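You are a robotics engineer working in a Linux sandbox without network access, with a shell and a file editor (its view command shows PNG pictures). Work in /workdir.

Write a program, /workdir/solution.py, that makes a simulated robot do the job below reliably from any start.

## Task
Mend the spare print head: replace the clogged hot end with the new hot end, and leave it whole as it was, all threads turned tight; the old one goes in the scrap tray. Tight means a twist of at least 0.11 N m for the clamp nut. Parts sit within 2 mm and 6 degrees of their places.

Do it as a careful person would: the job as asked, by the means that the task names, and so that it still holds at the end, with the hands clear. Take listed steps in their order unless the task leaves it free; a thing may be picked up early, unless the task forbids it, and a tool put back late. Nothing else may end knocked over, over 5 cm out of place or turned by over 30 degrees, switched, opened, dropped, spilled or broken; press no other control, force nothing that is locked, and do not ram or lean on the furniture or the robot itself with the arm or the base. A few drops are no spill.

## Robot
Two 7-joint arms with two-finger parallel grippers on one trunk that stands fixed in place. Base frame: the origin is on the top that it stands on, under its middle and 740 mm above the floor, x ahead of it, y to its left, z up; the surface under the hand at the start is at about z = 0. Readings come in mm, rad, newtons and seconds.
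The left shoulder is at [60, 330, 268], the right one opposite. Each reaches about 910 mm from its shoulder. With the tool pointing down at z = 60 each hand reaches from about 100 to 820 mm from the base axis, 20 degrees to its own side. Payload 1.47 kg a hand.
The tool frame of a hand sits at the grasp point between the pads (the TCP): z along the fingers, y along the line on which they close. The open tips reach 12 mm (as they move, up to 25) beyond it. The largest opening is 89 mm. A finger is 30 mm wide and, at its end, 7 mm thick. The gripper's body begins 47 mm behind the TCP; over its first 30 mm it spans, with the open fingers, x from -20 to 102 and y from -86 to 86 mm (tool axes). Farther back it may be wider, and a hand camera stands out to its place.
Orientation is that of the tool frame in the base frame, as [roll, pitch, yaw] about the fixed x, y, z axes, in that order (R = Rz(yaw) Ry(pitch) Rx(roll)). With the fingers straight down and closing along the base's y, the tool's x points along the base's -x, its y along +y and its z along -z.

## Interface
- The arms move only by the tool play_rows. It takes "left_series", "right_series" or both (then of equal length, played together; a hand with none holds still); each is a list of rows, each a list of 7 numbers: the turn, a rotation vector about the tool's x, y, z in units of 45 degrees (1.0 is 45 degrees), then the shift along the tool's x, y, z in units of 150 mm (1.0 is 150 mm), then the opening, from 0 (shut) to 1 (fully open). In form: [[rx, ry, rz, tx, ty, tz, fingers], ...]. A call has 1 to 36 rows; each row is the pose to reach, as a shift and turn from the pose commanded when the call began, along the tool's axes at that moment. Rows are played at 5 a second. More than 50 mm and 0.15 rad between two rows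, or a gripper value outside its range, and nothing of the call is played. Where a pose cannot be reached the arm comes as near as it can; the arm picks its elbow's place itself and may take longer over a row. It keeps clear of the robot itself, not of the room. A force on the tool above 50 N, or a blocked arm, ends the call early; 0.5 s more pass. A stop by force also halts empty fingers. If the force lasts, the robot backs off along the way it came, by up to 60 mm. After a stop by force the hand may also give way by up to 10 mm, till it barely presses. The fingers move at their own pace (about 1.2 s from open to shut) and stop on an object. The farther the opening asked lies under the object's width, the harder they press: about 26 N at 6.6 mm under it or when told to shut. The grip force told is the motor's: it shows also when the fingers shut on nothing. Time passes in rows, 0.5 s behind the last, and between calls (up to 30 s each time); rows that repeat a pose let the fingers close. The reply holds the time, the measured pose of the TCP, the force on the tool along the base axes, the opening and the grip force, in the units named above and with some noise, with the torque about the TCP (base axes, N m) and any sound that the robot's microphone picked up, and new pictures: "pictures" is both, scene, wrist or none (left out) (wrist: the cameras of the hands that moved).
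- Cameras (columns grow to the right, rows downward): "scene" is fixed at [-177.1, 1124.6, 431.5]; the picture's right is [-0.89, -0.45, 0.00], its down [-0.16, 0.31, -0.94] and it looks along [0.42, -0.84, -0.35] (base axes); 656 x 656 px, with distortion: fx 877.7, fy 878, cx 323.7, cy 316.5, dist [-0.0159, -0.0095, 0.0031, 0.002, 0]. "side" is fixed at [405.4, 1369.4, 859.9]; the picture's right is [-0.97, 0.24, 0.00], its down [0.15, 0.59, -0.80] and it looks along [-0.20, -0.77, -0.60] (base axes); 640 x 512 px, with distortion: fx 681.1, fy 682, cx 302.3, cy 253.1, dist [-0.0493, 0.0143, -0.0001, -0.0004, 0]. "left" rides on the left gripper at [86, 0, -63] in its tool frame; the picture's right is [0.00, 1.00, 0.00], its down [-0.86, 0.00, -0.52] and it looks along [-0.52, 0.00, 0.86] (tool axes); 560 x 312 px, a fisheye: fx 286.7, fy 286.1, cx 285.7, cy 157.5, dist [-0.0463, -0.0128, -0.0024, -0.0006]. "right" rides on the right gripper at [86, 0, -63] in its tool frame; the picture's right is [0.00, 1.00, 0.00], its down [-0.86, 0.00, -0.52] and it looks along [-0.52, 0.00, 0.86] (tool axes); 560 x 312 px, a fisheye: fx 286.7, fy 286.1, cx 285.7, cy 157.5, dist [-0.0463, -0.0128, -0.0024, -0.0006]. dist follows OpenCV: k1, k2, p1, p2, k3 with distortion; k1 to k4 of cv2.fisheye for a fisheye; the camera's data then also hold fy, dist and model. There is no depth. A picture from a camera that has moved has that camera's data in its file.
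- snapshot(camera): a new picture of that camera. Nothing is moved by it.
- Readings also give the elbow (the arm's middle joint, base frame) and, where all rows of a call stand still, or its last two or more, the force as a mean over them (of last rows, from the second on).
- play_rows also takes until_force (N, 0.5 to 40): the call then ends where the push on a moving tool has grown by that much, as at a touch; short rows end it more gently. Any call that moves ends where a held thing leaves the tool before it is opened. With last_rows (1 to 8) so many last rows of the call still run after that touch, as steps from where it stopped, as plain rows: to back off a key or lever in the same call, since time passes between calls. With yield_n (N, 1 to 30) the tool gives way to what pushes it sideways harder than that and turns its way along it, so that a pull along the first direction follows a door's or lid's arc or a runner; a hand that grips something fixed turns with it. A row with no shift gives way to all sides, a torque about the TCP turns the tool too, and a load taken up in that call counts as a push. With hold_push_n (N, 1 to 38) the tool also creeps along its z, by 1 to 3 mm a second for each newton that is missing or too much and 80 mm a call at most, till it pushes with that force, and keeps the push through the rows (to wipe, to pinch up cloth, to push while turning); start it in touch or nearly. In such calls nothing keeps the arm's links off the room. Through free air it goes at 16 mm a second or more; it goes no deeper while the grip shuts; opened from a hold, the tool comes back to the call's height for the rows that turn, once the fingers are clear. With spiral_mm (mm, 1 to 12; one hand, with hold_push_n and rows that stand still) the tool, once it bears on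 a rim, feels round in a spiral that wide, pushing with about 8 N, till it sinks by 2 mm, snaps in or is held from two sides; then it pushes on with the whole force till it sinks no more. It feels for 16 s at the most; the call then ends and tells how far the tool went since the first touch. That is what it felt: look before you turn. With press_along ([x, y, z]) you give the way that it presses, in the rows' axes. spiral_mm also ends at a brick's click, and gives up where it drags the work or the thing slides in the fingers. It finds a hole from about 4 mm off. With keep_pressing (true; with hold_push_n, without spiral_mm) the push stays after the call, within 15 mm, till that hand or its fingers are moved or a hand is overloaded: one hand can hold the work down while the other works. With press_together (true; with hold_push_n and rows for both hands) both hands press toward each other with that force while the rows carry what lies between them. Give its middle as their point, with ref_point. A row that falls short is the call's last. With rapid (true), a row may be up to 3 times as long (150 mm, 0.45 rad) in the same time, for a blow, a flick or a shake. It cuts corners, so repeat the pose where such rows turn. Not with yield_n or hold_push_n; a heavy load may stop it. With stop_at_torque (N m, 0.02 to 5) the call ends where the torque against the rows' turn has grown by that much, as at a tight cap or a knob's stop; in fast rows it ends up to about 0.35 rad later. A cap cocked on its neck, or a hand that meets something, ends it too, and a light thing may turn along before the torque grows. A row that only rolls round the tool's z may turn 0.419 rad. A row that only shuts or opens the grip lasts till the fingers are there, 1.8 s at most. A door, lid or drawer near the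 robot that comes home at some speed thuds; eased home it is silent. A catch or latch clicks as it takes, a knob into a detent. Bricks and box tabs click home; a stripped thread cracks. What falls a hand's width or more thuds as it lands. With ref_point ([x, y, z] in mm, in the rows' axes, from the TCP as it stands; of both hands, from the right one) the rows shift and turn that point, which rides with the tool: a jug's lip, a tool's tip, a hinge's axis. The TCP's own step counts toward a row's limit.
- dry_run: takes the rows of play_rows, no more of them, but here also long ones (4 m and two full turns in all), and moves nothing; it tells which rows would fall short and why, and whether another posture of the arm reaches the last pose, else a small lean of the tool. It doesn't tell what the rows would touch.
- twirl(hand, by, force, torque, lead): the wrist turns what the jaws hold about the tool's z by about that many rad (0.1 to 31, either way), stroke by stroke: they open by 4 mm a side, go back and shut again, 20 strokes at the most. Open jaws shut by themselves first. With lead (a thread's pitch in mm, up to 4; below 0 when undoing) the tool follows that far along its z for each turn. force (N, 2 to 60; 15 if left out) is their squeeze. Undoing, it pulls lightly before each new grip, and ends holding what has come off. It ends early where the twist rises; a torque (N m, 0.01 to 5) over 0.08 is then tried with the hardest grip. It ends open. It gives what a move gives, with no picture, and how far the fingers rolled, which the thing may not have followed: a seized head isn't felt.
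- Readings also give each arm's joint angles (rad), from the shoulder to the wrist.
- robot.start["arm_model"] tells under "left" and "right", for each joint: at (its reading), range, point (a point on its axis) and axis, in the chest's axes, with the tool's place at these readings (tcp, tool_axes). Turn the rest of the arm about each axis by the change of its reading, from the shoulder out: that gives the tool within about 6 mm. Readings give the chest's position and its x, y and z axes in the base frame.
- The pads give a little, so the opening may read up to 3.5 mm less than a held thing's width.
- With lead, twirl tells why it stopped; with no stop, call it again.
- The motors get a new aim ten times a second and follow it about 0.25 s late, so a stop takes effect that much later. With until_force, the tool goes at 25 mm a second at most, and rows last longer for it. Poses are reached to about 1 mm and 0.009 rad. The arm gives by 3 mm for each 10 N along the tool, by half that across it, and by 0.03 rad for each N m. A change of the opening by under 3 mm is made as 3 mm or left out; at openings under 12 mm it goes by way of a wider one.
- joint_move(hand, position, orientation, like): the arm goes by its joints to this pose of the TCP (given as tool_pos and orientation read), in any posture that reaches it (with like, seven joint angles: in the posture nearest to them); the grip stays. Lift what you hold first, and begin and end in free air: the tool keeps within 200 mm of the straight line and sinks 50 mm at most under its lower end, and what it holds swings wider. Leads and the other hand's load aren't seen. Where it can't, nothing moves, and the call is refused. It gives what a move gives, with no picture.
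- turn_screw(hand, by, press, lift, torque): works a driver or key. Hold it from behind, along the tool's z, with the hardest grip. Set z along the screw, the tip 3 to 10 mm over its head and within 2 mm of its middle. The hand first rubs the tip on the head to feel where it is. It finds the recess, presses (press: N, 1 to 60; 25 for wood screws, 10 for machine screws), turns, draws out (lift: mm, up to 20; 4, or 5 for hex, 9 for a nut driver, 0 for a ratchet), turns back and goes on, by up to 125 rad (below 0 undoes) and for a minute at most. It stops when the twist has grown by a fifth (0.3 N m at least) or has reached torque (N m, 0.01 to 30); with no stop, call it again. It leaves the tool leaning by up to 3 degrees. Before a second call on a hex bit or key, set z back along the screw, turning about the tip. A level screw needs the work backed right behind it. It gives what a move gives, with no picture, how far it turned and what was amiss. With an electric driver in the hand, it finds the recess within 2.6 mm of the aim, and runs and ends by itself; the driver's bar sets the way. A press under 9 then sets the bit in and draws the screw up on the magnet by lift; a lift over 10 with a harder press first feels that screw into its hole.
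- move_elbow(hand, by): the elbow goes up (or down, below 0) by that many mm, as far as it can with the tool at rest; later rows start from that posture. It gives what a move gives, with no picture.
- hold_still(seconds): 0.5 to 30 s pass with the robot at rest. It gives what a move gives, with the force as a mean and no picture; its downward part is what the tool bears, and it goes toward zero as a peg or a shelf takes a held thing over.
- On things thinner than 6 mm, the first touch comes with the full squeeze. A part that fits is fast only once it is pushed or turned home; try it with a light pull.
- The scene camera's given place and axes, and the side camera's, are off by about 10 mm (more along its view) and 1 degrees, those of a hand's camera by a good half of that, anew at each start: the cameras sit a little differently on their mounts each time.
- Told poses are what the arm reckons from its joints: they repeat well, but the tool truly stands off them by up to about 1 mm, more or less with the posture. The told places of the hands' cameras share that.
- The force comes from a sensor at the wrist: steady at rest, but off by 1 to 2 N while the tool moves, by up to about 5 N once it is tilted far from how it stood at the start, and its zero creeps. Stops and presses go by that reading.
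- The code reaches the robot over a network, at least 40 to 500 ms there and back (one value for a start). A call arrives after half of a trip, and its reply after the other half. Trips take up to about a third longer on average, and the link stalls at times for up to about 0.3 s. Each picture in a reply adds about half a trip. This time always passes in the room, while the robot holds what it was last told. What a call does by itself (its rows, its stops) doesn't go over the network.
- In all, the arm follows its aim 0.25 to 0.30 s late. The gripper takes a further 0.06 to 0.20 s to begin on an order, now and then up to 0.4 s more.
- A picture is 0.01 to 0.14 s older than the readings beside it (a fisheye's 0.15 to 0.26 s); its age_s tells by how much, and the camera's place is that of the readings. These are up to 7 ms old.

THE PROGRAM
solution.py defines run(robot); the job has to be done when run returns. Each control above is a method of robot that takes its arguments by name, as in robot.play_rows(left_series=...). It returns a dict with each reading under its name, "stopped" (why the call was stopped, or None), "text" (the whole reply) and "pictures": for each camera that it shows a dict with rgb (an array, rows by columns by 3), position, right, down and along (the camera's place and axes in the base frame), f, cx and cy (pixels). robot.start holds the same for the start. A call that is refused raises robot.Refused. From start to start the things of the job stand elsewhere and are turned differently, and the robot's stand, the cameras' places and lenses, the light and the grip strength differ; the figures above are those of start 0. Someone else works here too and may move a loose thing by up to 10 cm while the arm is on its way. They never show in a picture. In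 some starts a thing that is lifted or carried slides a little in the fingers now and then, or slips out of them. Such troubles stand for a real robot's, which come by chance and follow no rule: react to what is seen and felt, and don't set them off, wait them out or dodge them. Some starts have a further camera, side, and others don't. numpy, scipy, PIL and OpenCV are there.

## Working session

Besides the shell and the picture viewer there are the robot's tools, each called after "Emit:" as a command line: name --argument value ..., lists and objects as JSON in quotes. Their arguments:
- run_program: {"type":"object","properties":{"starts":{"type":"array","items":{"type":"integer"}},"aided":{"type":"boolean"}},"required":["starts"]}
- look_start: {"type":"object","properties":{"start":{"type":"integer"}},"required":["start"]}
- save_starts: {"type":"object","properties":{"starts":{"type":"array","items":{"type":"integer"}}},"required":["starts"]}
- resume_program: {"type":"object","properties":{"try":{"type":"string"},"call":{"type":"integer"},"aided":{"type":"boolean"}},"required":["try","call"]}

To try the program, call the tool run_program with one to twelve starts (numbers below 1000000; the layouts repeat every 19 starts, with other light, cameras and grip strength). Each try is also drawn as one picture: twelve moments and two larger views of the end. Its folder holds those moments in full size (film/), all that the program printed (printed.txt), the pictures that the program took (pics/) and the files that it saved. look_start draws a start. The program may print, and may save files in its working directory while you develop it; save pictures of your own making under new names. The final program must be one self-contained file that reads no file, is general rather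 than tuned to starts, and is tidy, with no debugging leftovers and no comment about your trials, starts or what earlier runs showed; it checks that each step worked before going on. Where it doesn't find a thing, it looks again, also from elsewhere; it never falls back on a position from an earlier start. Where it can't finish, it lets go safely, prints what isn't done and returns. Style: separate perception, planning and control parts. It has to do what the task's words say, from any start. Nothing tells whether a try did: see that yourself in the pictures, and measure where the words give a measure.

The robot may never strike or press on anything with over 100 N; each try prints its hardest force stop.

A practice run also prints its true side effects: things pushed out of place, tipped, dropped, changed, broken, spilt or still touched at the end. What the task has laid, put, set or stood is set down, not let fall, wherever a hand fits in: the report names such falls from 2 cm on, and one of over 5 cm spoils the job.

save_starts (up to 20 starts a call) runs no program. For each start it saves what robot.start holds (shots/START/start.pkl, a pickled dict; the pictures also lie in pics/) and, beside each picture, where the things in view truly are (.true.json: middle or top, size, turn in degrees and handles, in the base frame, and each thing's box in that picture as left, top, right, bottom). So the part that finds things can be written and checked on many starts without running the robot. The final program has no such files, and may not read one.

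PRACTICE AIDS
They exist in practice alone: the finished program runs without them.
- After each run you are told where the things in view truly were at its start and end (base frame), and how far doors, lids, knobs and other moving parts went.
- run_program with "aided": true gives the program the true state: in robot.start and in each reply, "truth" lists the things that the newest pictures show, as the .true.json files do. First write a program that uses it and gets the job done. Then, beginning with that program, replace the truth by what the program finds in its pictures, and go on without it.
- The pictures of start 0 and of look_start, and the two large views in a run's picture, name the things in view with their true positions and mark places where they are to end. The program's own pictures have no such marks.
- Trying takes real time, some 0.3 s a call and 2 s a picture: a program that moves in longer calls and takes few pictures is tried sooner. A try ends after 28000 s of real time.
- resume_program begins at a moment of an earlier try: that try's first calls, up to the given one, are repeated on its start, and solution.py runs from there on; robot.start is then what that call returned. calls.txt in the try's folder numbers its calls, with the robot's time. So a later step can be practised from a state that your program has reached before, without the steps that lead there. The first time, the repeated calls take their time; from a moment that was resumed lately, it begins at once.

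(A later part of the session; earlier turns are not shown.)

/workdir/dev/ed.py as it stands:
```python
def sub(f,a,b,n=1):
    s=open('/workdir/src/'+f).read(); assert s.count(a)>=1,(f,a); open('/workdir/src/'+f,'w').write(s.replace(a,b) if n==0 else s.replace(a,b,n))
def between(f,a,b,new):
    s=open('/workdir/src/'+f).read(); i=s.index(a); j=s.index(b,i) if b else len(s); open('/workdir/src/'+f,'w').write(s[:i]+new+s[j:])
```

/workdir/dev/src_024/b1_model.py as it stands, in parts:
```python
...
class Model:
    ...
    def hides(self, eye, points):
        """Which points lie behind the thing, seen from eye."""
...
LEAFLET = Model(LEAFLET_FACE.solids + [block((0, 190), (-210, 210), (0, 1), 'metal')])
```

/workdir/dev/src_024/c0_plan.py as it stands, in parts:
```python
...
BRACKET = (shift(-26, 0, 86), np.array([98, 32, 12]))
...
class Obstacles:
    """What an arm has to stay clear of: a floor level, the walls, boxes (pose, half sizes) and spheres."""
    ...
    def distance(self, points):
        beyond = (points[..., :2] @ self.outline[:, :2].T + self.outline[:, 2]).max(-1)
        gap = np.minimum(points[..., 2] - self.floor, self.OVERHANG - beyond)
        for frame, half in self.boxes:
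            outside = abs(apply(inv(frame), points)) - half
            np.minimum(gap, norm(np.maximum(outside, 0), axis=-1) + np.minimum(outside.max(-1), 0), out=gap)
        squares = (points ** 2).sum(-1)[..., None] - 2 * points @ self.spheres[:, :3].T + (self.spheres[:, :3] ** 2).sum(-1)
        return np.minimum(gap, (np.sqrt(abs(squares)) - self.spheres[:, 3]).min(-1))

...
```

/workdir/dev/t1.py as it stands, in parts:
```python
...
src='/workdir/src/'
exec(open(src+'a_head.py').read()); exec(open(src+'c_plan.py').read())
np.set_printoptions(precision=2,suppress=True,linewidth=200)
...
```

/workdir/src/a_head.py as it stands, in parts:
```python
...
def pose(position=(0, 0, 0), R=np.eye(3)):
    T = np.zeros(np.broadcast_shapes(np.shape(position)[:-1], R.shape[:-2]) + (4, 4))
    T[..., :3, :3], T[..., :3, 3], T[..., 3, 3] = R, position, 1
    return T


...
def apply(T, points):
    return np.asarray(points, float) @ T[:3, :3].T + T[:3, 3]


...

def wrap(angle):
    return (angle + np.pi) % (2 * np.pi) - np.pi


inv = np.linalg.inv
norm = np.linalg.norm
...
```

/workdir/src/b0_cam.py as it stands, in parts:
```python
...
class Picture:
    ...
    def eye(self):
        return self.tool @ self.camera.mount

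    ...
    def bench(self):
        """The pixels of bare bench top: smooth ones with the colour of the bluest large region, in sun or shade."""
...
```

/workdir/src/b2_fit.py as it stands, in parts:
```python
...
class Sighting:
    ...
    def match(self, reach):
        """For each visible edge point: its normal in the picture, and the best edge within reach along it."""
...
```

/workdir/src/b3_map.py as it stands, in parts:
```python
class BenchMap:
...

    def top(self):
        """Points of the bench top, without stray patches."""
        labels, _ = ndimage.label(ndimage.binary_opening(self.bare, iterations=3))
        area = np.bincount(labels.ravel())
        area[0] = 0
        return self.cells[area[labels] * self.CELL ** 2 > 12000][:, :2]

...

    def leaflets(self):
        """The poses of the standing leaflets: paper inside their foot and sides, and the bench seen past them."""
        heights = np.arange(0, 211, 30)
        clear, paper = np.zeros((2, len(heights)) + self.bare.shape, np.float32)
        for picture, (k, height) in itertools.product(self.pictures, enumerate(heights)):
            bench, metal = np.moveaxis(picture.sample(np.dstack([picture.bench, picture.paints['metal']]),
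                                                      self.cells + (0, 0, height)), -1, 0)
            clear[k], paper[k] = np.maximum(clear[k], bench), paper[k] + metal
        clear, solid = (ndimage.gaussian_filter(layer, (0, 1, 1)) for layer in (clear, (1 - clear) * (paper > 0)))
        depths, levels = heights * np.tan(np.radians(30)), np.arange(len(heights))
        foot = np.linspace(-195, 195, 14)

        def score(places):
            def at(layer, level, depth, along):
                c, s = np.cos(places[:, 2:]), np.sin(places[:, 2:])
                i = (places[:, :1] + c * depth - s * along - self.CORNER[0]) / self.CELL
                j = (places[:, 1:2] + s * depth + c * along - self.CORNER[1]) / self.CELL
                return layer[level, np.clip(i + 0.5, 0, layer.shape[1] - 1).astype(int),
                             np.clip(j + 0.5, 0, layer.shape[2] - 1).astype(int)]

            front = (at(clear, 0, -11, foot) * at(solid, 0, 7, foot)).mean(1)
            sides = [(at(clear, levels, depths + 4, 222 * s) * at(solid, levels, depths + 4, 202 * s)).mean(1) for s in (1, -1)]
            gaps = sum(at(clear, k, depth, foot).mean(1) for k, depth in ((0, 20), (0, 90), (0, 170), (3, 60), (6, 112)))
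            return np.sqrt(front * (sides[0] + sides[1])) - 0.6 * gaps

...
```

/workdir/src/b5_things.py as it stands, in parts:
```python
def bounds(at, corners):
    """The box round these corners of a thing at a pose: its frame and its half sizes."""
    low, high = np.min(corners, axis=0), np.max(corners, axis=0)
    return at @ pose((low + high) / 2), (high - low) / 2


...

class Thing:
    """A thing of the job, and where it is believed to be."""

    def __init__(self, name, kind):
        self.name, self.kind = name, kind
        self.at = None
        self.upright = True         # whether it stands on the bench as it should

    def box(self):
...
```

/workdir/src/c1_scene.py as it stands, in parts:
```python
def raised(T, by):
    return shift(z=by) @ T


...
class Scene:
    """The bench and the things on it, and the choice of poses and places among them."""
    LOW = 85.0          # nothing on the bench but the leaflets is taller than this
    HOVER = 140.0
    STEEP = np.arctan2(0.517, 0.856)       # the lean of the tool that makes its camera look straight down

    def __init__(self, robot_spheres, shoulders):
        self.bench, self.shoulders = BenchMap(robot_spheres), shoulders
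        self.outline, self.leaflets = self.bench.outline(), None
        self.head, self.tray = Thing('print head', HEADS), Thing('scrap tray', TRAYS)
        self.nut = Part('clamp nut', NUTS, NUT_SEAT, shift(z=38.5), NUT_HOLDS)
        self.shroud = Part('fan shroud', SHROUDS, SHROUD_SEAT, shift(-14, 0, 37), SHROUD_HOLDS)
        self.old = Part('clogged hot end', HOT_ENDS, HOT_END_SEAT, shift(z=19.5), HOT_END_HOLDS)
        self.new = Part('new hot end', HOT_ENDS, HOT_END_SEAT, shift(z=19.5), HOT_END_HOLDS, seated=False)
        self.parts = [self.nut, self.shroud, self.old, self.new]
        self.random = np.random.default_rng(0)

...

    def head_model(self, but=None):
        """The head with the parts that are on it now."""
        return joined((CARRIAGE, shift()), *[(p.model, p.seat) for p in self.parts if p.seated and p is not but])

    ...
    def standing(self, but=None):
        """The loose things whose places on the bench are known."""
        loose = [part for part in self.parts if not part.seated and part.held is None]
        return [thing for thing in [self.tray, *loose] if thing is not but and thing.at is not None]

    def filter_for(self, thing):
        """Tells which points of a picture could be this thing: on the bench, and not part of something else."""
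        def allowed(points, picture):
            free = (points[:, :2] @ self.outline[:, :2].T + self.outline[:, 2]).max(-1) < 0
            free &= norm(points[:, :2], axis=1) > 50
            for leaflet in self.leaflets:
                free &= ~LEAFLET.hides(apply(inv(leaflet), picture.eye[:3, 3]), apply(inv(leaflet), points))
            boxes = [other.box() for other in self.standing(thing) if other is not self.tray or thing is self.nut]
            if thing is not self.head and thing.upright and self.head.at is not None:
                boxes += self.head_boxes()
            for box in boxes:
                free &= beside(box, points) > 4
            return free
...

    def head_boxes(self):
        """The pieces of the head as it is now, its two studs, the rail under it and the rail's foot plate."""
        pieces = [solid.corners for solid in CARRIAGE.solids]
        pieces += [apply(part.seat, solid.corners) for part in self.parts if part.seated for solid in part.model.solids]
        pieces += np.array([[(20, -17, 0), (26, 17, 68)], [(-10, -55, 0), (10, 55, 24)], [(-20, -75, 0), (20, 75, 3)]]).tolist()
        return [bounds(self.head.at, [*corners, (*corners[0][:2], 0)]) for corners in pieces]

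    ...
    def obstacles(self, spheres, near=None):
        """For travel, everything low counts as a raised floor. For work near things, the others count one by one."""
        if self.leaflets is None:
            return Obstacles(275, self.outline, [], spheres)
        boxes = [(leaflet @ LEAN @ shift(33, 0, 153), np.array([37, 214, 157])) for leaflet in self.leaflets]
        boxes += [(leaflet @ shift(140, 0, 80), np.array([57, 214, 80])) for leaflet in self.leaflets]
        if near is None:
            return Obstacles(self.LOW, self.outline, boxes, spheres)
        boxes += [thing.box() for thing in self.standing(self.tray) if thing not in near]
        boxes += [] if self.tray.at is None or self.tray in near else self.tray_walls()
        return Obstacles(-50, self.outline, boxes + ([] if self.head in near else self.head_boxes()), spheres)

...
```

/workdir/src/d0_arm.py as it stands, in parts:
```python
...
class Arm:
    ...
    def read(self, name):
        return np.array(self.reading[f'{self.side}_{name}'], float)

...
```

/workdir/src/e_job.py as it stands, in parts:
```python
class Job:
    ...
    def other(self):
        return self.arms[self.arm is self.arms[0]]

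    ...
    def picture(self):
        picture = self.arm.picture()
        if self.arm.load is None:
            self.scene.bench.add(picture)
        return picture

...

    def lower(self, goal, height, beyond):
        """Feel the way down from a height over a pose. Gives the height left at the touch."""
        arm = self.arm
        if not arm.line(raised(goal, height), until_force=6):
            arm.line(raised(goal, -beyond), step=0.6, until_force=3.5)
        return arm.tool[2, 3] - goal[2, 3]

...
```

```bash
cd /workdir; cat runs/02*/log.txt | grep -E '^ *#[0-9]+ (t[0-9]+ j|joint_move REF)' | sed -E 's/.*q \[[^]]*\]//; s/ err .*//; s/^ *#[0-9]+ //; s/-?[0-9]+(\.[0-9]+)?/N/g' | sort | uniq -c | sort -rn | head -30 | cut -c1-330; cat dev/st.py; cat dev/p2.py
```

```text
   2222  stops so far: N, the hardest at N N
   1225  hardest press of base, trunk or arm so far: N N stops so far: N
    224  stops so far: N, the hardest at N N stopped (left hand): the force on the tool passed its limit at N N (the readings are from after the stop)
    115 joint_move REFUSED it found no way there; nothing moved
     36  head pan, tilt: [N, N]
      6  stops so far: N, the hardest at N N stopped (left hand): the held thing left the tool
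      3  the left forearm leant on something, up to N N stops so far: N, the hardest at N N
      1  the left forearm leant on something, up to N N hardest press of base, trunk or arm so far: N N stops so far: N stopped (left hand): the arm was blocked (forearm on something outside)
      1  stops so far: N, the hardest at N N stopped (left hand): the arm was blocked (hand on something outside)
      1  heard: thud stops so far: N, the hardest at N N
import sys,re,pickle
NM={'clamp_nut':'clamp nut','fan_shroud':'fan shroud','clogged_end':'clogged hot end','new_end':'new hot end'}
for r in sys.argv[1:]:
    D=pickle.load(open(f'/workdir/runs/{r}/pics.pkl','rb')); L=open(f'/workdir/runs/{r}/log.txt').read().split('\n'); print('==',r); nm=None; n=0; miss=0
    for i,l in enumerate(L):
        s=l.strip(); w=s.split()
        if s.startswith('DROP'): print(i+1,s)
        if s.startswith('study') and w[1] in NM: nm=NM[w[1]]
        elif s.startswith('study'):
            k=[int(x) for x in re.findall(r'pic(\d+)',w[1])]
            tr=[t for j in k for t in D['pics'][j]['truth'] or [] if t['name']==nm]
            if '-> False' in s and not tr: miss+=1; continue
            n+=1
            if n<=int(__import__('os').environ.get('N',8)): print('  ',i+1,nm.split()[0],k[0],s.split('->')[1].strip(),'| true',tr and (tr[0]['centre'],tr[0]['yaw'],tr[0]['tilt']))
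    print('  studies',n,'others',miss)

# ---------------- practice: let held parts fall, to exercise the recovery ----------------
_take, _rise = Arm.take, Job.rise
def _take2(self, part, held, makeshift=False):
    _take(self, part, held, makeshift)
    if 'rng' not in _S: _S['rng'] = np.random.default_rng(int(np.asarray(self.robot.start['pictures']['left']['rgb']).sum())); _S['drops'] = 0
    _S['drop'] = not makeshift and _S['drops'] < 5 and _S['rng'].random() < 0.55
def _rise2(self):
    arm = self.arm
    if arm.load and _S.get('drop'):
        _S['drop'] = False; _S['drops'] += 1; rng = _S['rng']
        h = rng.uniform(0, max(1, 150 - arm.aim[2, 3]))
        arm.line(raised(arm.aim, h))
        if h > 30: arm.line(arm.aim @ twist(np.r_[rng.uniform(-8, 8), rng.uniform(-8, 8), 0, rng.uniform(-.2, .2), rng.uniform(-.35, .35), 0]))
        _log('DROP %s from %.0f' % (arm.load.name, arm.aim[2, 3]))
        arm.fingers(arm.width + 4)
        raise Slipped('practice')
    return _rise(self)
Arm.take, Job.rise = _take2, _rise2
```

```bash
cd /workdir; grep -l "hardest press" runs/02*/log.txt; grep -c REFUSED runs/02*/log.txt | grep -v ':0'; sed -n 1,121p src/b1_model.py
```

```text
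runs/025_start94/log.txt
runs/021_start10/log.txt:2
runs/021_start11/log.txt:1
runs/021_start3/log.txt:1
runs/022_start39/log.txt:5
runs/022_start42/log.txt:4
runs/022_start49/log.txt:1
runs/022_start50/log.txt:1
runs/024_start57/log.txt:3
runs/024_start58/log.txt:1
runs/024_start66/log.txt:9
runs/024_start67/log.txt:13
runs/024_start68/log.txt:1
runs/024_start70/log.txt:12
runs/024_start71/log.txt:6
runs/025_start77/log.txt:1
runs/025_start81/log.txt:3
runs/025_start85/log.txt:35
runs/025_start94/log.txt:16
class Solid:
    """A convex piece of a thing, in one paint."""

    def __init__(self, corners, paint):
        self.corners, self.paint = np.array(corners, float), paint
        hull = ConvexHull(self.corners)
        self.planes = np.unique(hull.equations.round(5), axis=0)
        self.edges = []         # point, direction and the normals of the two faces that meet there
        for face, neighbours in enumerate(hull.neighbors):
            for k, other in enumerate(neighbours):
                normals = hull.equations[[face, other], :3]
                if other > face and normals[0] @ normals[1] < 0.9999:
                    a, b = self.corners[np.delete(hull.simplices[face], k)]
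                    count = int(np.clip(round(norm(b - a) / 1.6), 1, 50))
                    self.edges += [(a + (b - a) * (i + 0.5) / count, (b - a) / norm(b - a), *normals)
                                   for i in range(count)]

    def depth(self, points):
        return -(points @ self.planes[:, :3].T + self.planes[:, 3]).max(-1)


def block(x, y, z, paint, radius=0):
    """A box between these bounds; its upright edges may be rounded."""
    arc = np.linspace(0, np.pi / 2, 4 if radius else 1)
    return Solid([(x[i] + (2 * i - 1) * radius * (np.cos(a) - 1), y[j] + (2 * j - 1) * radius * (np.sin(a) - 1), h)
                  for i in (0, 1) for j in (0, 1) for a in arc for h in z], paint)


def lathe(axis, profile, paint, centre=(0, 0), sides=24):
    """A turned piece about the x (0) or z (2) axis; the profile lists (place, diameter)."""
    angles = (np.arange(sides) + 0.5) * 2 * np.pi / sides
    rings = [(centre[0] + d / 2 * np.cos(a), centre[1] + d / 2 * np.sin(a), at) for at, d in profile for a in angles]
    return Solid(np.roll(rings, 1 if axis == 0 else 0, axis=1), paint)


class Model:
    """A thing's shape as convex pieces, with points along its edges."""

    def __init__(self, solids):
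        self.solids = solids
        self.corners = np.vstack([solid.corners for solid in solids])
        edges, paints = [], []
        for solid in solids:
            own = np.array(solid.edges)
            for other in solids:
                if other is not solid:
                    own = own[other.depth(own[:, 0]) < (-0.05 if other.paint == solid.paint else 0.05)]
            edges.append(own)
            paints += [solid.paint] * len(own)
        self.edges, self.edge_paints = np.vstack(edges), np.array(paints)

    def hides(self, eye, points):
        """Which points lie behind the thing, seen from eye."""
        rays = points - eye
        millimetre = 1 / norm(rays, axis=-1)
        hidden = np.zeros(len(points), bool)
        for solid in self.solids:
            slope = rays @ solid.planes[:, :3].T + 1e-9
            cut = -(solid.planes[:, :3] @ eye + solid.planes[:, 3]) / slope
            enter, leave = np.where(slope < 0, cut, 0).max(1), np.where(slope > 0, cut, np.inf).min(1)
            hidden |= enter + 0.25 * millimetre < np.minimum(leave, 1 - 0.5 * millimetre)
        return hidden

    def draw(self, picture, at):
        """The thing as a picture would show it: the corner of a window, and each paint's pixels in it."""
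        outlines = [picture.pixels(apply(at, solid.corners)) for solid in self.solids]
        corner = np.vstack(outlines).min(0).astype(int) - 6
        canvas = np.zeros((np.vstack(outlines).max(0).astype(int) + 8 - corner)[::-1], np.uint8)
        paints = sorted({solid.paint for solid in self.solids})
        tops = np.array([solid.corners[:, 2].max() for solid in self.solids])
        for i in np.argsort(-abs(tops - (inv(at) @ picture.eye)[2, 3]), kind='stable'):
            outline = cv2.convexHull(((outlines[i] - corner) * 16).astype(np.int32))
            cv2.fillConvexPoly(canvas, outline, 1 + paints.index(self.solids[i].paint), shift=4)
        return corner, {paint: canvas == 1 + k for k, paint in enumerate(paints)}

    def visible_edges(self, eye):
        """Indices of the edge points on outlines and sharp creases that eye can see."""
        facing = np.einsum('nfi,ni->nf', self.edges[:, 2:], eye - self.edges[:, 0]) > 0
        sharp = (self.edges[:, 2] * self.edges[:, 3]).sum(-1) < 0.5
        drawn = np.flatnonzero((facing[:, 0] != facing[:, 1]) | (facing[:, 0] & sharp))
        return drawn[~self.hides(eye, self.edges[drawn, 0])]


@functools.cache
def fingers(opening, slack):
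    """The two fingers and their knuckles in the tool frame."""
    tip, half = tip_reach(opening), opening / 2
    return Model([block((-15 - slack, 15 + slack), (side * (half - slack), side * (half + thick + slack)),
                        (-70, end + slack), 'black')
                  for side in (1, -1) for thick, end in ((7, tip), (15, tip - 10), (32, tip - 40))])


def joined(*placed):
    """One model from models at their poses."""
    return Model([Solid(apply(at, solid.corners), solid.paint) for model, at in placed for solid in model.solids])


# The head's frame lies on the bench under the fork, with x toward the two posts.
CARRIAGE = Model([block((-34.8, 32.8), (-32.9, 32.9), (28, 30.9), 'black', 4)]
                 + [lathe(2, [(30.9, 10), (55.8, 10)], 'metal', (23, y)) for y in (-14, 14)]
                 + [block((-2.8, 2.8), (6.2 * s, 12 * s), (30.9, 46), 'metal') for s in (-1, 1)])
NUT = Model([lathe(2, [(0, 10.2), (13.2, 10.2)], 'red'), lathe(2, [(13.2, 20.8), (22, 20.8)], 'red'),
             lathe(2, [(22, 5.4), (22.1, 5.4)], 'hole')])
SHROUD = Model([block((-35, 31.1), (-22, 22), (24.9, 28), 'blue'), block((-34, 6), (-20, 20), (28, 37.4), 'black', 3),
                lathe(2, [(37.4, 14.3), (37.6, 14.3)], 'metal', (-14, 0))]
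               + [block((-35, 8.2), (20 * s, 22 * s), (0.5, 24.9), 'blue') for s in (-1, 1)]
               + [lathe(2, [(28, 6), (28.1, 6)], 'hole', (23, y)) for y in (-14, 14)])
HEAT_SINK = Model([lathe(0, [(a, d), (b, d)], 'metal') for a, b, d in
                   ((-12.3, 12.6, 21.7), (14.2, 17.9, 15.6), (17.9, 24, 11.7), (24, 27.9, 15.6))]
                  + [lathe(0, [(27.9, 8.3), (33.5, 8.3)], 'blue')])
HEATER = Model([block((-27.3, -15.5), (-9.9, 9.9), (-7.9, 7.9), 'metal')])
HOT_END = joined((HEAT_SINK, shift()), (HEATER, shift()))
NUT_SEAT, SHROUD_SEAT, HOT_END_SEAT = shift(23, -14, 59), shift(z=31), shift(-20.4, 0, 44)
HEAD = joined((CARRIAGE, shift()), (HOT_END, HOT_END_SEAT), (SHROUD, SHROUD_SEAT), (NUT, NUT_SEAT))
TRAY = Model([block((-65, 65), (-50, 50), (0, 25), 'red', 8)])
# A leaflet's frame lies at the middle of its foot, with x toward its back.
LEAN = turn(np.radians(30), 1)
LEAFLET_FACE = Model([Solid(apply(LEAN, block((0, 1), (-210, 210), (0, 306), '').corners), 'metal')])
LEAFLET = Model(LEAFLET_FACE.solids + [block((0, 190), (-210, 210), (0, 1), 'metal')])
```

```bash
cd /workdir; cat > /tmp/e.py <<'E'
exec(open('/workdir/dev/ed.py').read())
sub('a_head.py','''def wrap(angle):''','''def beyond(outline, points):
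    """How far points lie outside an outline of half planes (nx, ny, offset)."""
    return (points[..., :2] @ outline[:, :2].T + outline[:, 2]).max(-1)


def bounds(at, corners):
    """The box round these corners of a thing at a pose: its frame and its half sizes."""
    low, high = np.min(corners, axis=0), np.max(corners, axis=0)
    return at @ pose((low + high) / 2), (high - low) / 2


def beside(box, points):
    """How far points lie to the side of an upright box."""
    frame, half = box
    return norm(np.maximum(abs(apply(inv(frame), points)[..., :2]) - half[:2], 0), axis=-1)


def wrap(angle):''')
between('b5_things.py','def bounds(','class Thing:','')
sub('c0_plan.py','''        beyond = (points[..., :2] @ self.outline[:, :2].T + self.outline[:, 2]).max(-1)
        gap = np.minimum(points[..., 2] - self.floor, self.OVERHANG - beyond)''','''        gap = np.minimum(points[..., 2] - self.floor, self.OVERHANG - beyond(self.outline, points))''')
sub('e_job.py','def lower(self, goal, height, beyond):','def lower(self, goal, height, below):')
sub('e_job.py','raised(goal, -beyond)','raised(goal, -below)')
between('b3_map.py','    def top(self):','    def leaflets(self):','''    def seen_bare(self, points):
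        i, j = np.clip((points[:, :2] - self.CORNER) / self.CELL, 0, np.subtract(self.bare.shape, 1)).astype(int).T
        return self.bare[i, j]

    def top(self):
        """Points of the bench top, without stray patches."""
        labels, _ = ndimage.label(ndimage.binary_opening(self.bare, iterations=3))
        area = np.bincount(labels.ravel())
        area[0] = 0
        return self.cells[area[labels] * self.CELL ** 2 > 12000][:, :2]

    def extent(self):
        """Which cells belong to the bench, bare or not."""
        corners = ((self.top() - self.CORNER) / self.CELL).astype(np.int32)[:, ::-1].copy()
        return cv2.fillConvexPoly(np.zeros(self.bare.shape, np.uint8), cv2.convexHull(corners), 1) > 0

    def outline(self):
        """Half planes round the bench and the robot as it stood: a room has no wall in there."""
        return ConvexHull(np.vstack([self.robot, self.top()])).equations

    def blind_patches(self, known):
        """The middles and radii of wide patches of the bench that are neither seen bare nor near a known box."""
        unseen = self.extent() & ~self.bare
        for box in known:
            unseen &= beside(box, self.cells) > 20
        depth, patches = ndimage.distance_transform_edt(unseen) * self.CELL, []
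        while depth.max() > 40:
            patches.append((self.cells.reshape(-1, 3)[depth.argmax()], depth.max()))
            depth[norm(self.cells - patches[-1][0], axis=-1) < 1.2 * depth.max()] = 0
        return patches

''')
sub('b3_map.py','''        foot = np.linspace(-195, 195, 14)
''','''        foot, extent = np.linspace(-195, 195, 14), self.extent()[None]
''')
sub('b3_map.py','''            return np.sqrt(front * (sides[0] + sides[1])) - 0.6 * gaps''','''            return np.sqrt(front * (sides[0] + sides[1])) * at(extent, 0, 45, foot).any(1) - 0.6 * gaps''')
sub('c1_scene.py','''        self.outline, self.leaflets = self.bench.outline(), None
''','''        self.outline, self.leaflets, self.doubtful = self.bench.outline(), None, []
''')
sub('c1_scene.py','''    HOVER = 140.0
''','''    TALL = 275.0        # and they are no taller than this
    HOVER = 140.0
''')
sub('c1_scene.py','Obstacles(275,','Obstacles(self.TALL,')
sub('c1_scene.py','''        if near is None:
            return Obstacles(self.LOW''','''        boxes += self.doubtful
        if near is None:
            return Obstacles(self.LOW''')
sub('c1_scene.py','''    def head_model(self''','''    def find_tall_things(self):
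        """Find the leaflets. Away from the head, whatever else hides a wide patch of the bench is taken to be as tall."""
        self.leaflets = self.bench.leaflets()
        known = [bounds(leaflet, LEAFLET.corners) for leaflet in self.leaflets] + [BRACKET, (self.head.at, np.full(3, 280))]
        known += [(pose(shoulder), np.full(3, 70)) for shoulder in self.shoulders]
        self.doubtful = [(pose(middle), np.array([radius + 20, radius + 20, self.TALL]))
                         for middle, radius in self.bench.blind_patches(known)]

    def head_model(self''')
between('c1_scene.py','''            free = (points[:, :2] @''','''    def head_boxes''','''            free = (beyond(self.outline, points) < 0) & (norm(points[:, :2], axis=1) > 50)
            for leaflet in self.leaflets:
                free &= ~LEAFLET.hides(apply(inv(leaflet), picture.eye[:3, 3]), apply(inv(leaflet), points))
            boxes = [other.box() for other in self.standing(thing) if other is not self.tray or thing is self.nut]
            if not thing.upright:
                # It has tumbled onto bench that was bare before, or onto or close by a thing of the job.
                close = [beside(other.box(), points) < 50 for other in [self.head, *self.standing()]]
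                free &= self.bench.seen_bare(points) | np.any(close, axis=0)
            elif thing is not self.head and self.head.at is not None:
                boxes += self.head_boxes()
            for box in boxes + self.doubtful:
                free &= beside(box, points) > 4
            return free
        return allowed

    def candidates(self, thing, pictures, around):
        """Where the thing may be, the likeliest first: what matches well, in several pictures, and near a point."""
        matches = [match for picture in pictures for match in thing.kind.candidates(picture, self.filter_for(thing))]
        matches, places = sorted(matches, key=lambda match: -match[0]), []
        while matches and matches[0][0] > (0.3 if thing.upright else 0.2):
            best = matches[0][1]
            near = [norm(apply(at - best, thing.kind.centre)) < 30 for _, at in matches]
            scores = [score for (score, _), close in zip(matches, near) if close]
            places.append((scores[0] + 0.1 * sum(scores[1:3]) - max(0, norm(best[:2, 3] - around[:2]) - 200) / 800, best))
            matches = [match for match, close in zip(matches, near) if not close]
        return [at for _, at in sorted(places, key=lambda place: -place[0])]

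''')
E
python3 /tmp/e.py; N=12 python3 dev/st.py 025_start94 025_start81 025_start85 025_start76 025_start84 025_start86 2>&1 | cut -c1-220
```

```text
== 025_start94
169 DROP fan shroud from 121
   182 fan 22 True (109.10 84.63 38.08 | -0.2 -12.2 -175.0) up 0 seat 0 score 0.66 | true ([115.0, 85.0, 56.0], 95.0, 12)
   214 fan 26 True (304.38 29.55 0.00 | 0.0 0.0 -179.7) up 1 seat 0 score 0.75 | true ([307.0, 29.0, 19.0], 90.0, 0)
283 DROP new hot end from 117
   297 new 40 False (68.57 573.55 10.80 | 0.0 0.0 80.7) up 0 seat 0 score 0.31 | true ([284.0, 46.0, 11.0], 158.0, 169)
   325 new 43 False (59.82 464.17 10.80 | 0.0 0.0 105.0) up 0 seat 0 score 0.28 | true ([284.0, 46.0, 11.0], 158.0, 169)
   341 new 46 False (-38.36 553.02 10.80 | 0.0 0.0 -87.1) up 0 seat 0 score 0.27 | true ([284.0, 46.0, 11.0], 158.0, 169)
   393 new 51 False (69.58 581.25 10.80 | 0.0 0.0 87.1) up 0 seat 0 score 0.32 | true ([284.0, 46.0, 11.0], 158.0, 169)
   418 new 54 False (67.96 462.69 10.80 | 0.0 0.0 -90.0) up 0 seat 0 score 0.39 | true ([284.0, 46.0, 11.0], 158.0, 169)
   433 new 57 False (-10.85 593.91 10.80 | 0.0 0.0 77.9) up 0 seat 0 score 0.13 | true ([284.0, 46.0, 11.0], 158.0, 169)
   447 new 60 False (113.38 348.67 10.80 | 0.0 0.0 -60.0) up 0 seat 0 score 0.28 | true ([284.0, 46.0, 11.0], 158.0, 169)
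   464 new 62 False (127.95 143.40 10.80 | 0.0 0.0 0.0) up 0 seat 0 score 0.28 | true ([284.0, 46.0, 11.0], 158.0, 169)
   495 new 66 False (-15.48 -38.99 10.80 | 0.0 0.0 174.3) up 0 seat 0 score 0.37 | true ([284.0, 46.0, 11.0], 158.0, 169)
   533 new 68 False (-84.33 -202.71 10.80 | 0.0 0.0 -167.9) up 0 seat 0 score 0.31 | true ([284.0, 46.0, 11.0], 158.0, 169)
  studies 83 others 0
== 025_start81
167 DROP fan shroud from 138
   180 fan 23 False (192.42 236.26 0.00 | 0.0 0.0 -159.3) up 0 seat 0 score 0.28 | true ([156.0, 211.0, 26.0], -47.0, 167)
   190 fan 27 True (157.78 212.15 44.33 | 179.8 -12.9 -136.9) up 0 seat 0 score 0.64 | true ([156.0, 211.0, 26.0], -47.0, 167)
   222 fan 31 True (279.70 109.56 35.23 | -22.8 -89.9 -112.0) up 0 seat 0 score 0.66 | true ([293.0, 123.0, 33.0], 135.0, 90)
   254 fan 35 True (341.82 48.67 0.00 | 0.0 0.0 135.0) up 1 seat 0 score 0.75 | true ([343.0, 47.0, 19.0], 45.0, 0)
269 DROP fan shroud from 61
   282 fan 41 True (355.56 37.83 0.00 | 0.0 0.0 129.2) up 1 seat 0 score 0.76 | true ([357.0, 36.0, 19.0], 39.0, 0)
325 DROP clogged hot end from 140
   340 clogged 51 False (-69.53 -22.46 10.80 | 0.0 0.0 23.6) up 0 seat 0 score 0.33 | true ([58.0, 224.0, 11.0], 28.0, 100)
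   348 clogged 53 False (238.99 207.75 10.80 | 0.0 0.0 0.0) up 0 seat 0 score 0.31 | true ([58.0, 224.0, 11.0], 28.0, 100)
   356 clogged 56 False (113.13 312.70 10.80 | 0.0 0.0 -102.1) up 0 seat 0 score 0.30 | true ([58.0, 224.0, 11.0], 28.0, 100)
   364 clogged 58 False (244.40 316.13 10.80 | 0.0 0.0 -75.0) up 0 seat 0 score 0.29 | true ([58.0, 224.0, 11.0], 28.0, 100)
   373 clogged 61 False (-131.04 -136.36 10.80 | 0.0 0.0 27.1) up 0 seat 0 score 0.06 | true ([58.0, 224.0, 11.0], 28.0, 100)
   390 clogged 66 True (57.81 223.63 10.80 | 0.0 0.0 -63.0) up 1 seat 0 score 0.61 | true ([58.0, 224.0, 11.0], 28.0, 100)
   424 clogged 72 True (334.21 221.10 10.80 | 0.0 0.0 136.4) up 1 seat 0 score 0.59 | true ([333.0, 221.0, 11.0], -135.0, 98)
468 DROP new hot end from 54
  studies 13 others 0
== 025_start85
167 DROP fan shroud from 106
   180 fan 23 True (229.74 169.76 31.00 | -0.0 0.0 -0.4) up 0 seat 1 score 0.68 | true ([228.0, 170.0, 50.0], -89.0, 0)
195 DROP fan shroud from 115
   208 fan 29 False (245.88 61.45 0.00 | 0.0 0.0 -117.1) up 0 seat 0 score 0.34 | true ([220.0, 31.0, 23.0], 69.0, 169)
   216 fan 32 False (394.88 245.65 0.00 | 0.0 0.0 50.7) up 0 seat 0 score 0.26 | true ([220.0, 31.0, 23.0], 69.0, 169)
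   226 fan 36 False (513.17 294.83 0.00 | 0.0 0.0 -21.4) up 0 seat 0 score 0.22 | true ([220.0, 31.0, 23.0], 69.0, 169)
   236 fan 40 False (579.50 427.22 0.00 | 0.0 0.0 24.3) up 0 seat 0 score 0.15 | true ([220.0, 31.0, 23.0], 69.0, 169)
   244 fan 43 True (221.44 34.31 41.82 | 169.8 -2.3 -21.6) up 0 seat 0 score 0.69 | true ([220.0, 31.0, 23.0], 69.0, 169)
   277 fan 47 True (367.38 233.86 22.05 | 90.3 -0.0 -90.5) up 0 seat 0 score 0.76 | true ([349.0, 237.0, 22.0], -71.0, 90)
   309 fan 51 True (353.80 45.65 0.00 | 0.0 0.0 89.1) up 1 seat 0 score 0.81 | true ([354.0, 44.0, 19.0], -1.0, 0)
353 DROP clogged hot end from 148
   366 clogged 61 False (2.44 38.26 10.80 | 0.0 0.0 -167.9) up 0 seat 0 score 0.22 | true ([64.0, 178.0, 11.0], 72.0, 85)
   374 clogged 64 False (239.17 108.28 10.80 | 0.0 0.0 2.9) up 0 seat 0 score 0.28 | true ([64.0, 178.0, 11.0], 72.0, 85)
   382 clogged 67 False (71.95 278.06 10.80 | 0.0 0.0 2.9) up 0 seat 0 score 0.24 | true ([64.0, 178.0, 11.0], 72.0, 85)
   390 clogged 69 False (244.96 212.35 10.80 | 0.0 0.0 -80.7) up 0 seat 0 score 0.18 | true ([64.0, 178.0, 11.0], 72.0, 85)
  studies 154 others 0
== 025_start76
139 DROP clamp nut from 135
   153 clamp 19 True (253.10 355.62 59.00 | 0.0 -0.0 0.2) up 0 seat 1 score 0.58 | true ([253.0, 356.0, 75.0], -40.0, 0)
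170 DROP clamp nut from 128
   184 clamp 25 True (253.10 355.62 59.00 | 0.0 -0.0 0.2) up 0 seat 1 score 0.58 | true ([253.0, 356.0, 75.0], 73.0, 0)
201 DROP clamp nut from 113
   215 clamp 31 True (253.10 355.62 59.00 | 0.0 -0.0 0.2) up 0 seat 1 score 0.61 | true ([253.0, 356.0, 75.0], 158.0, 0)
232 DROP clamp nut from 122
   246 clamp 37 True (253.10 355.62 59.00 | 0.0 -0.0 0.2) up 0 seat 1 score 0.60 | true ([253.0, 356.0, 75.0], -86.0, 0)
263 DROP clamp nut from 133
   277 clamp 43 True (279.64 302.02 6.47 | -67.6 31.6 36.8) up 0 seat 0 score 0.77 | true ([275.0, 312.0, 9.0], -7.0, 69)
   296 clamp 47 True (279.72 302.55 5.49 | -60.2 -45.6 3.2) up 0 seat 0 score 0.81 | true ([275.0, 312.0, 9.0], -7.0, 69)
   327 clamp 51 True (337.19 447.85 34.50 | -178.0 -7.6 -50.1) up 0 seat 0 score 0.72 | true ([339.0, 447.0, 11.0], -68.0, 0)
   350 clamp 55 True (338.76 450.30 33.80 | -179.4 7.6 107.0) up 0 seat 0 score 0.69 | true ([340.0, 449.0, 11.0], -70.0, 0)
   371 clamp 59 True (339.14 453.08 34.42 | -172.6 3.6 157.8) up 0 seat 0 score 0.70 | true ([340.0, 451.0, 11.0], -71.0, 0)
   392 clamp 63 True (338.19 453.60 34.33 | -176.5 4.9 143.7) up 0 seat 0 score 0.71 | true ([339.0, 453.0, 11.0], -71.0, 0)
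   413 clamp 67 True (338.31 455.42 34.04 | 178.7 8.2 85.7) up 0 seat 0 score 0.70 | true ([339.0, 454.0, 11.0], -70.0, 0)
   434 clamp 71 True (337.85 456.53 34.02 | 175.5 6.4 92.0) up 0 seat 0 score 0.72 | true ([339.0, 455.0, 11.0], -72.0, 0)
  studies 15 others 0
== 025_start84
   229 new 31 True (333.56 196.00 10.80 | 0.0 0.0 -39.4) up 1 seat 0 score 0.66 | true ([334.0, 196.0, 11.0], -130.0, 11)
244 DROP new hot end from 104
   258 new 37 True (362.30 201.93 10.80 | 0.0 0.0 -51.9) up 1 seat 0 score 0.67 | true ([362.0, 202.0, 11.0], -143.0, 19)
352 DROP clamp nut from 91
   366 clamp 56 True (319.59 323.39 22.35 | 179.0 0.4 0.7) up 0 seat 0 score 0.72 | true ([319.0, 323.0, 11.0], -162.0, 180)
   399 clamp 60 True (308.38 199.35 9.38 | -91.1 -9.6 -44.9) up 0 seat 0 score 0.87 | true ([316.0, 208.0, 11.0], 134.0, 90)
   432 clamp 64 True (339.79 372.98 7.13 | 69.5 -17.2 7.4) up 0 seat 0 score 0.80 | true ([340.0, 363.0, 9.0], -16.0, 69)
   464 clamp 68 True (346.34 167.71 32.91 | 179.4 19.0 -5.3) up 0 seat 0 score 0.71 | true ([340.0, 168.0, 11.0], -40.0, 0)
   496 clamp 72 True (320.84 312.56 4.20 | -16.7 -66.7 -68.6) up 0 seat 0 score 0.77 | true ([320.0, 323.0, 9.0], 15.0, 69)
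   528 clamp 76 True (339.81 171.77 33.26 | 171.8 -3.2 -48.0) up 0 seat 0 score 0.74 | true ([338.0, 170.0, 11.0], -10.0, 0)
   551 clamp 80 True (341.71 173.62 34.31 | -178.1 3.3 92.2) up 0 seat 0 score 0.71 | true ([341.0, 173.0, 11.0], -11.0, 0)
   572 clamp 84 True (346.28 180.23 33.19 | 175.6 -17.6 -104.3) up 0 seat 0 score 0.68 | true ([343.0, 175.0, 11.0], -10.0, 0)
   604 clamp 88 True (341.63 151.75 3.99 | 23.8 -65.1 -119.8) up 0 seat 0 score 0.79 | true ([342.0, 162.0, 9.0], 7.0, 69)
   636 clamp 92 True (340.08 269.71 34.12 | -178.2 1.7 -114.4) up 0 seat 0 score 0.77 | true ([340.0, 270.0, 11.0], -153.0, 0)
  studies 42 others 0
== 025_start86
140 DROP clamp nut from 115
   154 clamp 19 True (253.42 256.64 59.00 | 0.0 -0.0 0.1) up 0 seat 1 score 0.60 | true ([253.0, 256.0, 75.0], -5.0, 0)
172 DROP clamp nut from 146
   199 clamp 32 True (163.90 672.50 9.21 | 85.3 -47.0 99.9) up 0 seat 0 score 0.86 | true ([175.0, 673.0, 11.0], 97.0, 90)
   231 clamp 36 True (323.26 359.89 33.56 | 175.5 -19.7 -98.3) up 0 seat 0 score 0.64 | true ([321.0, 354.0, 11.0], 64.0, 0)
   263 clamp 40 True (320.57 331.29 6.70 | -66.5 -27.8 -6.5) up 0 seat 0 score 0.76 | true ([319.0, 340.0, 9.0], 55.0, 69)
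   295 clamp 44 True (320.20 348.12 34.44 | 174.1 1.5 139.3) up 0 seat 0 score 0.77 | true ([321.0, 348.0, 11.0], -102.0, 0)
   318 clamp 48 True (321.44 344.59 34.67 | 180.0 7.1 -113.0) up 0 seat 0 score 0.78 | true ([321.0, 345.0, 11.0], -103.0, 0)
   339 clamp 52 True (320.82 343.90 34.66 | 173.6 -1.9 124.0) up 0 seat 0 score 0.77 | true ([321.0, 344.0, 11.0], -103.0, 0)
   360 clamp 56 True (320.76 342.61 34.31 | 176.5 -3.7 83.8) up 0 seat 0 score 0.78 | true ([321.0, 342.0, 11.0], -104.0, 0)
   381 clamp 60 True (320.45 340.72 34.98 | -178.0 5.2 -108.7) up 0 seat 0 score 0.77 | true ([321.0, 341.0, 11.0], -104.0, 0)
   402 clamp 64 True (320.43 340.29 35.73 | 176.4 4.7 155.7) up 0 seat 0 score 0.77 | true ([322.0, 340.0, 11.0], -104.0, 0)
   423 clamp 68 True (320.57 339.05 34.54 | 171.9 -3.2 96.5) up 0 seat 0 score 0.78 | true ([322.0, 339.0, 11.0], -104.0, 0)
   444 clamp 72 True (321.56 337.56 34.98 | 178.1 5.9 -175.2) up 0 seat 0 score 0.77 | true ([322.0, 337.0, 11.0], -104.0, 0)
  studies 13 others 0
```

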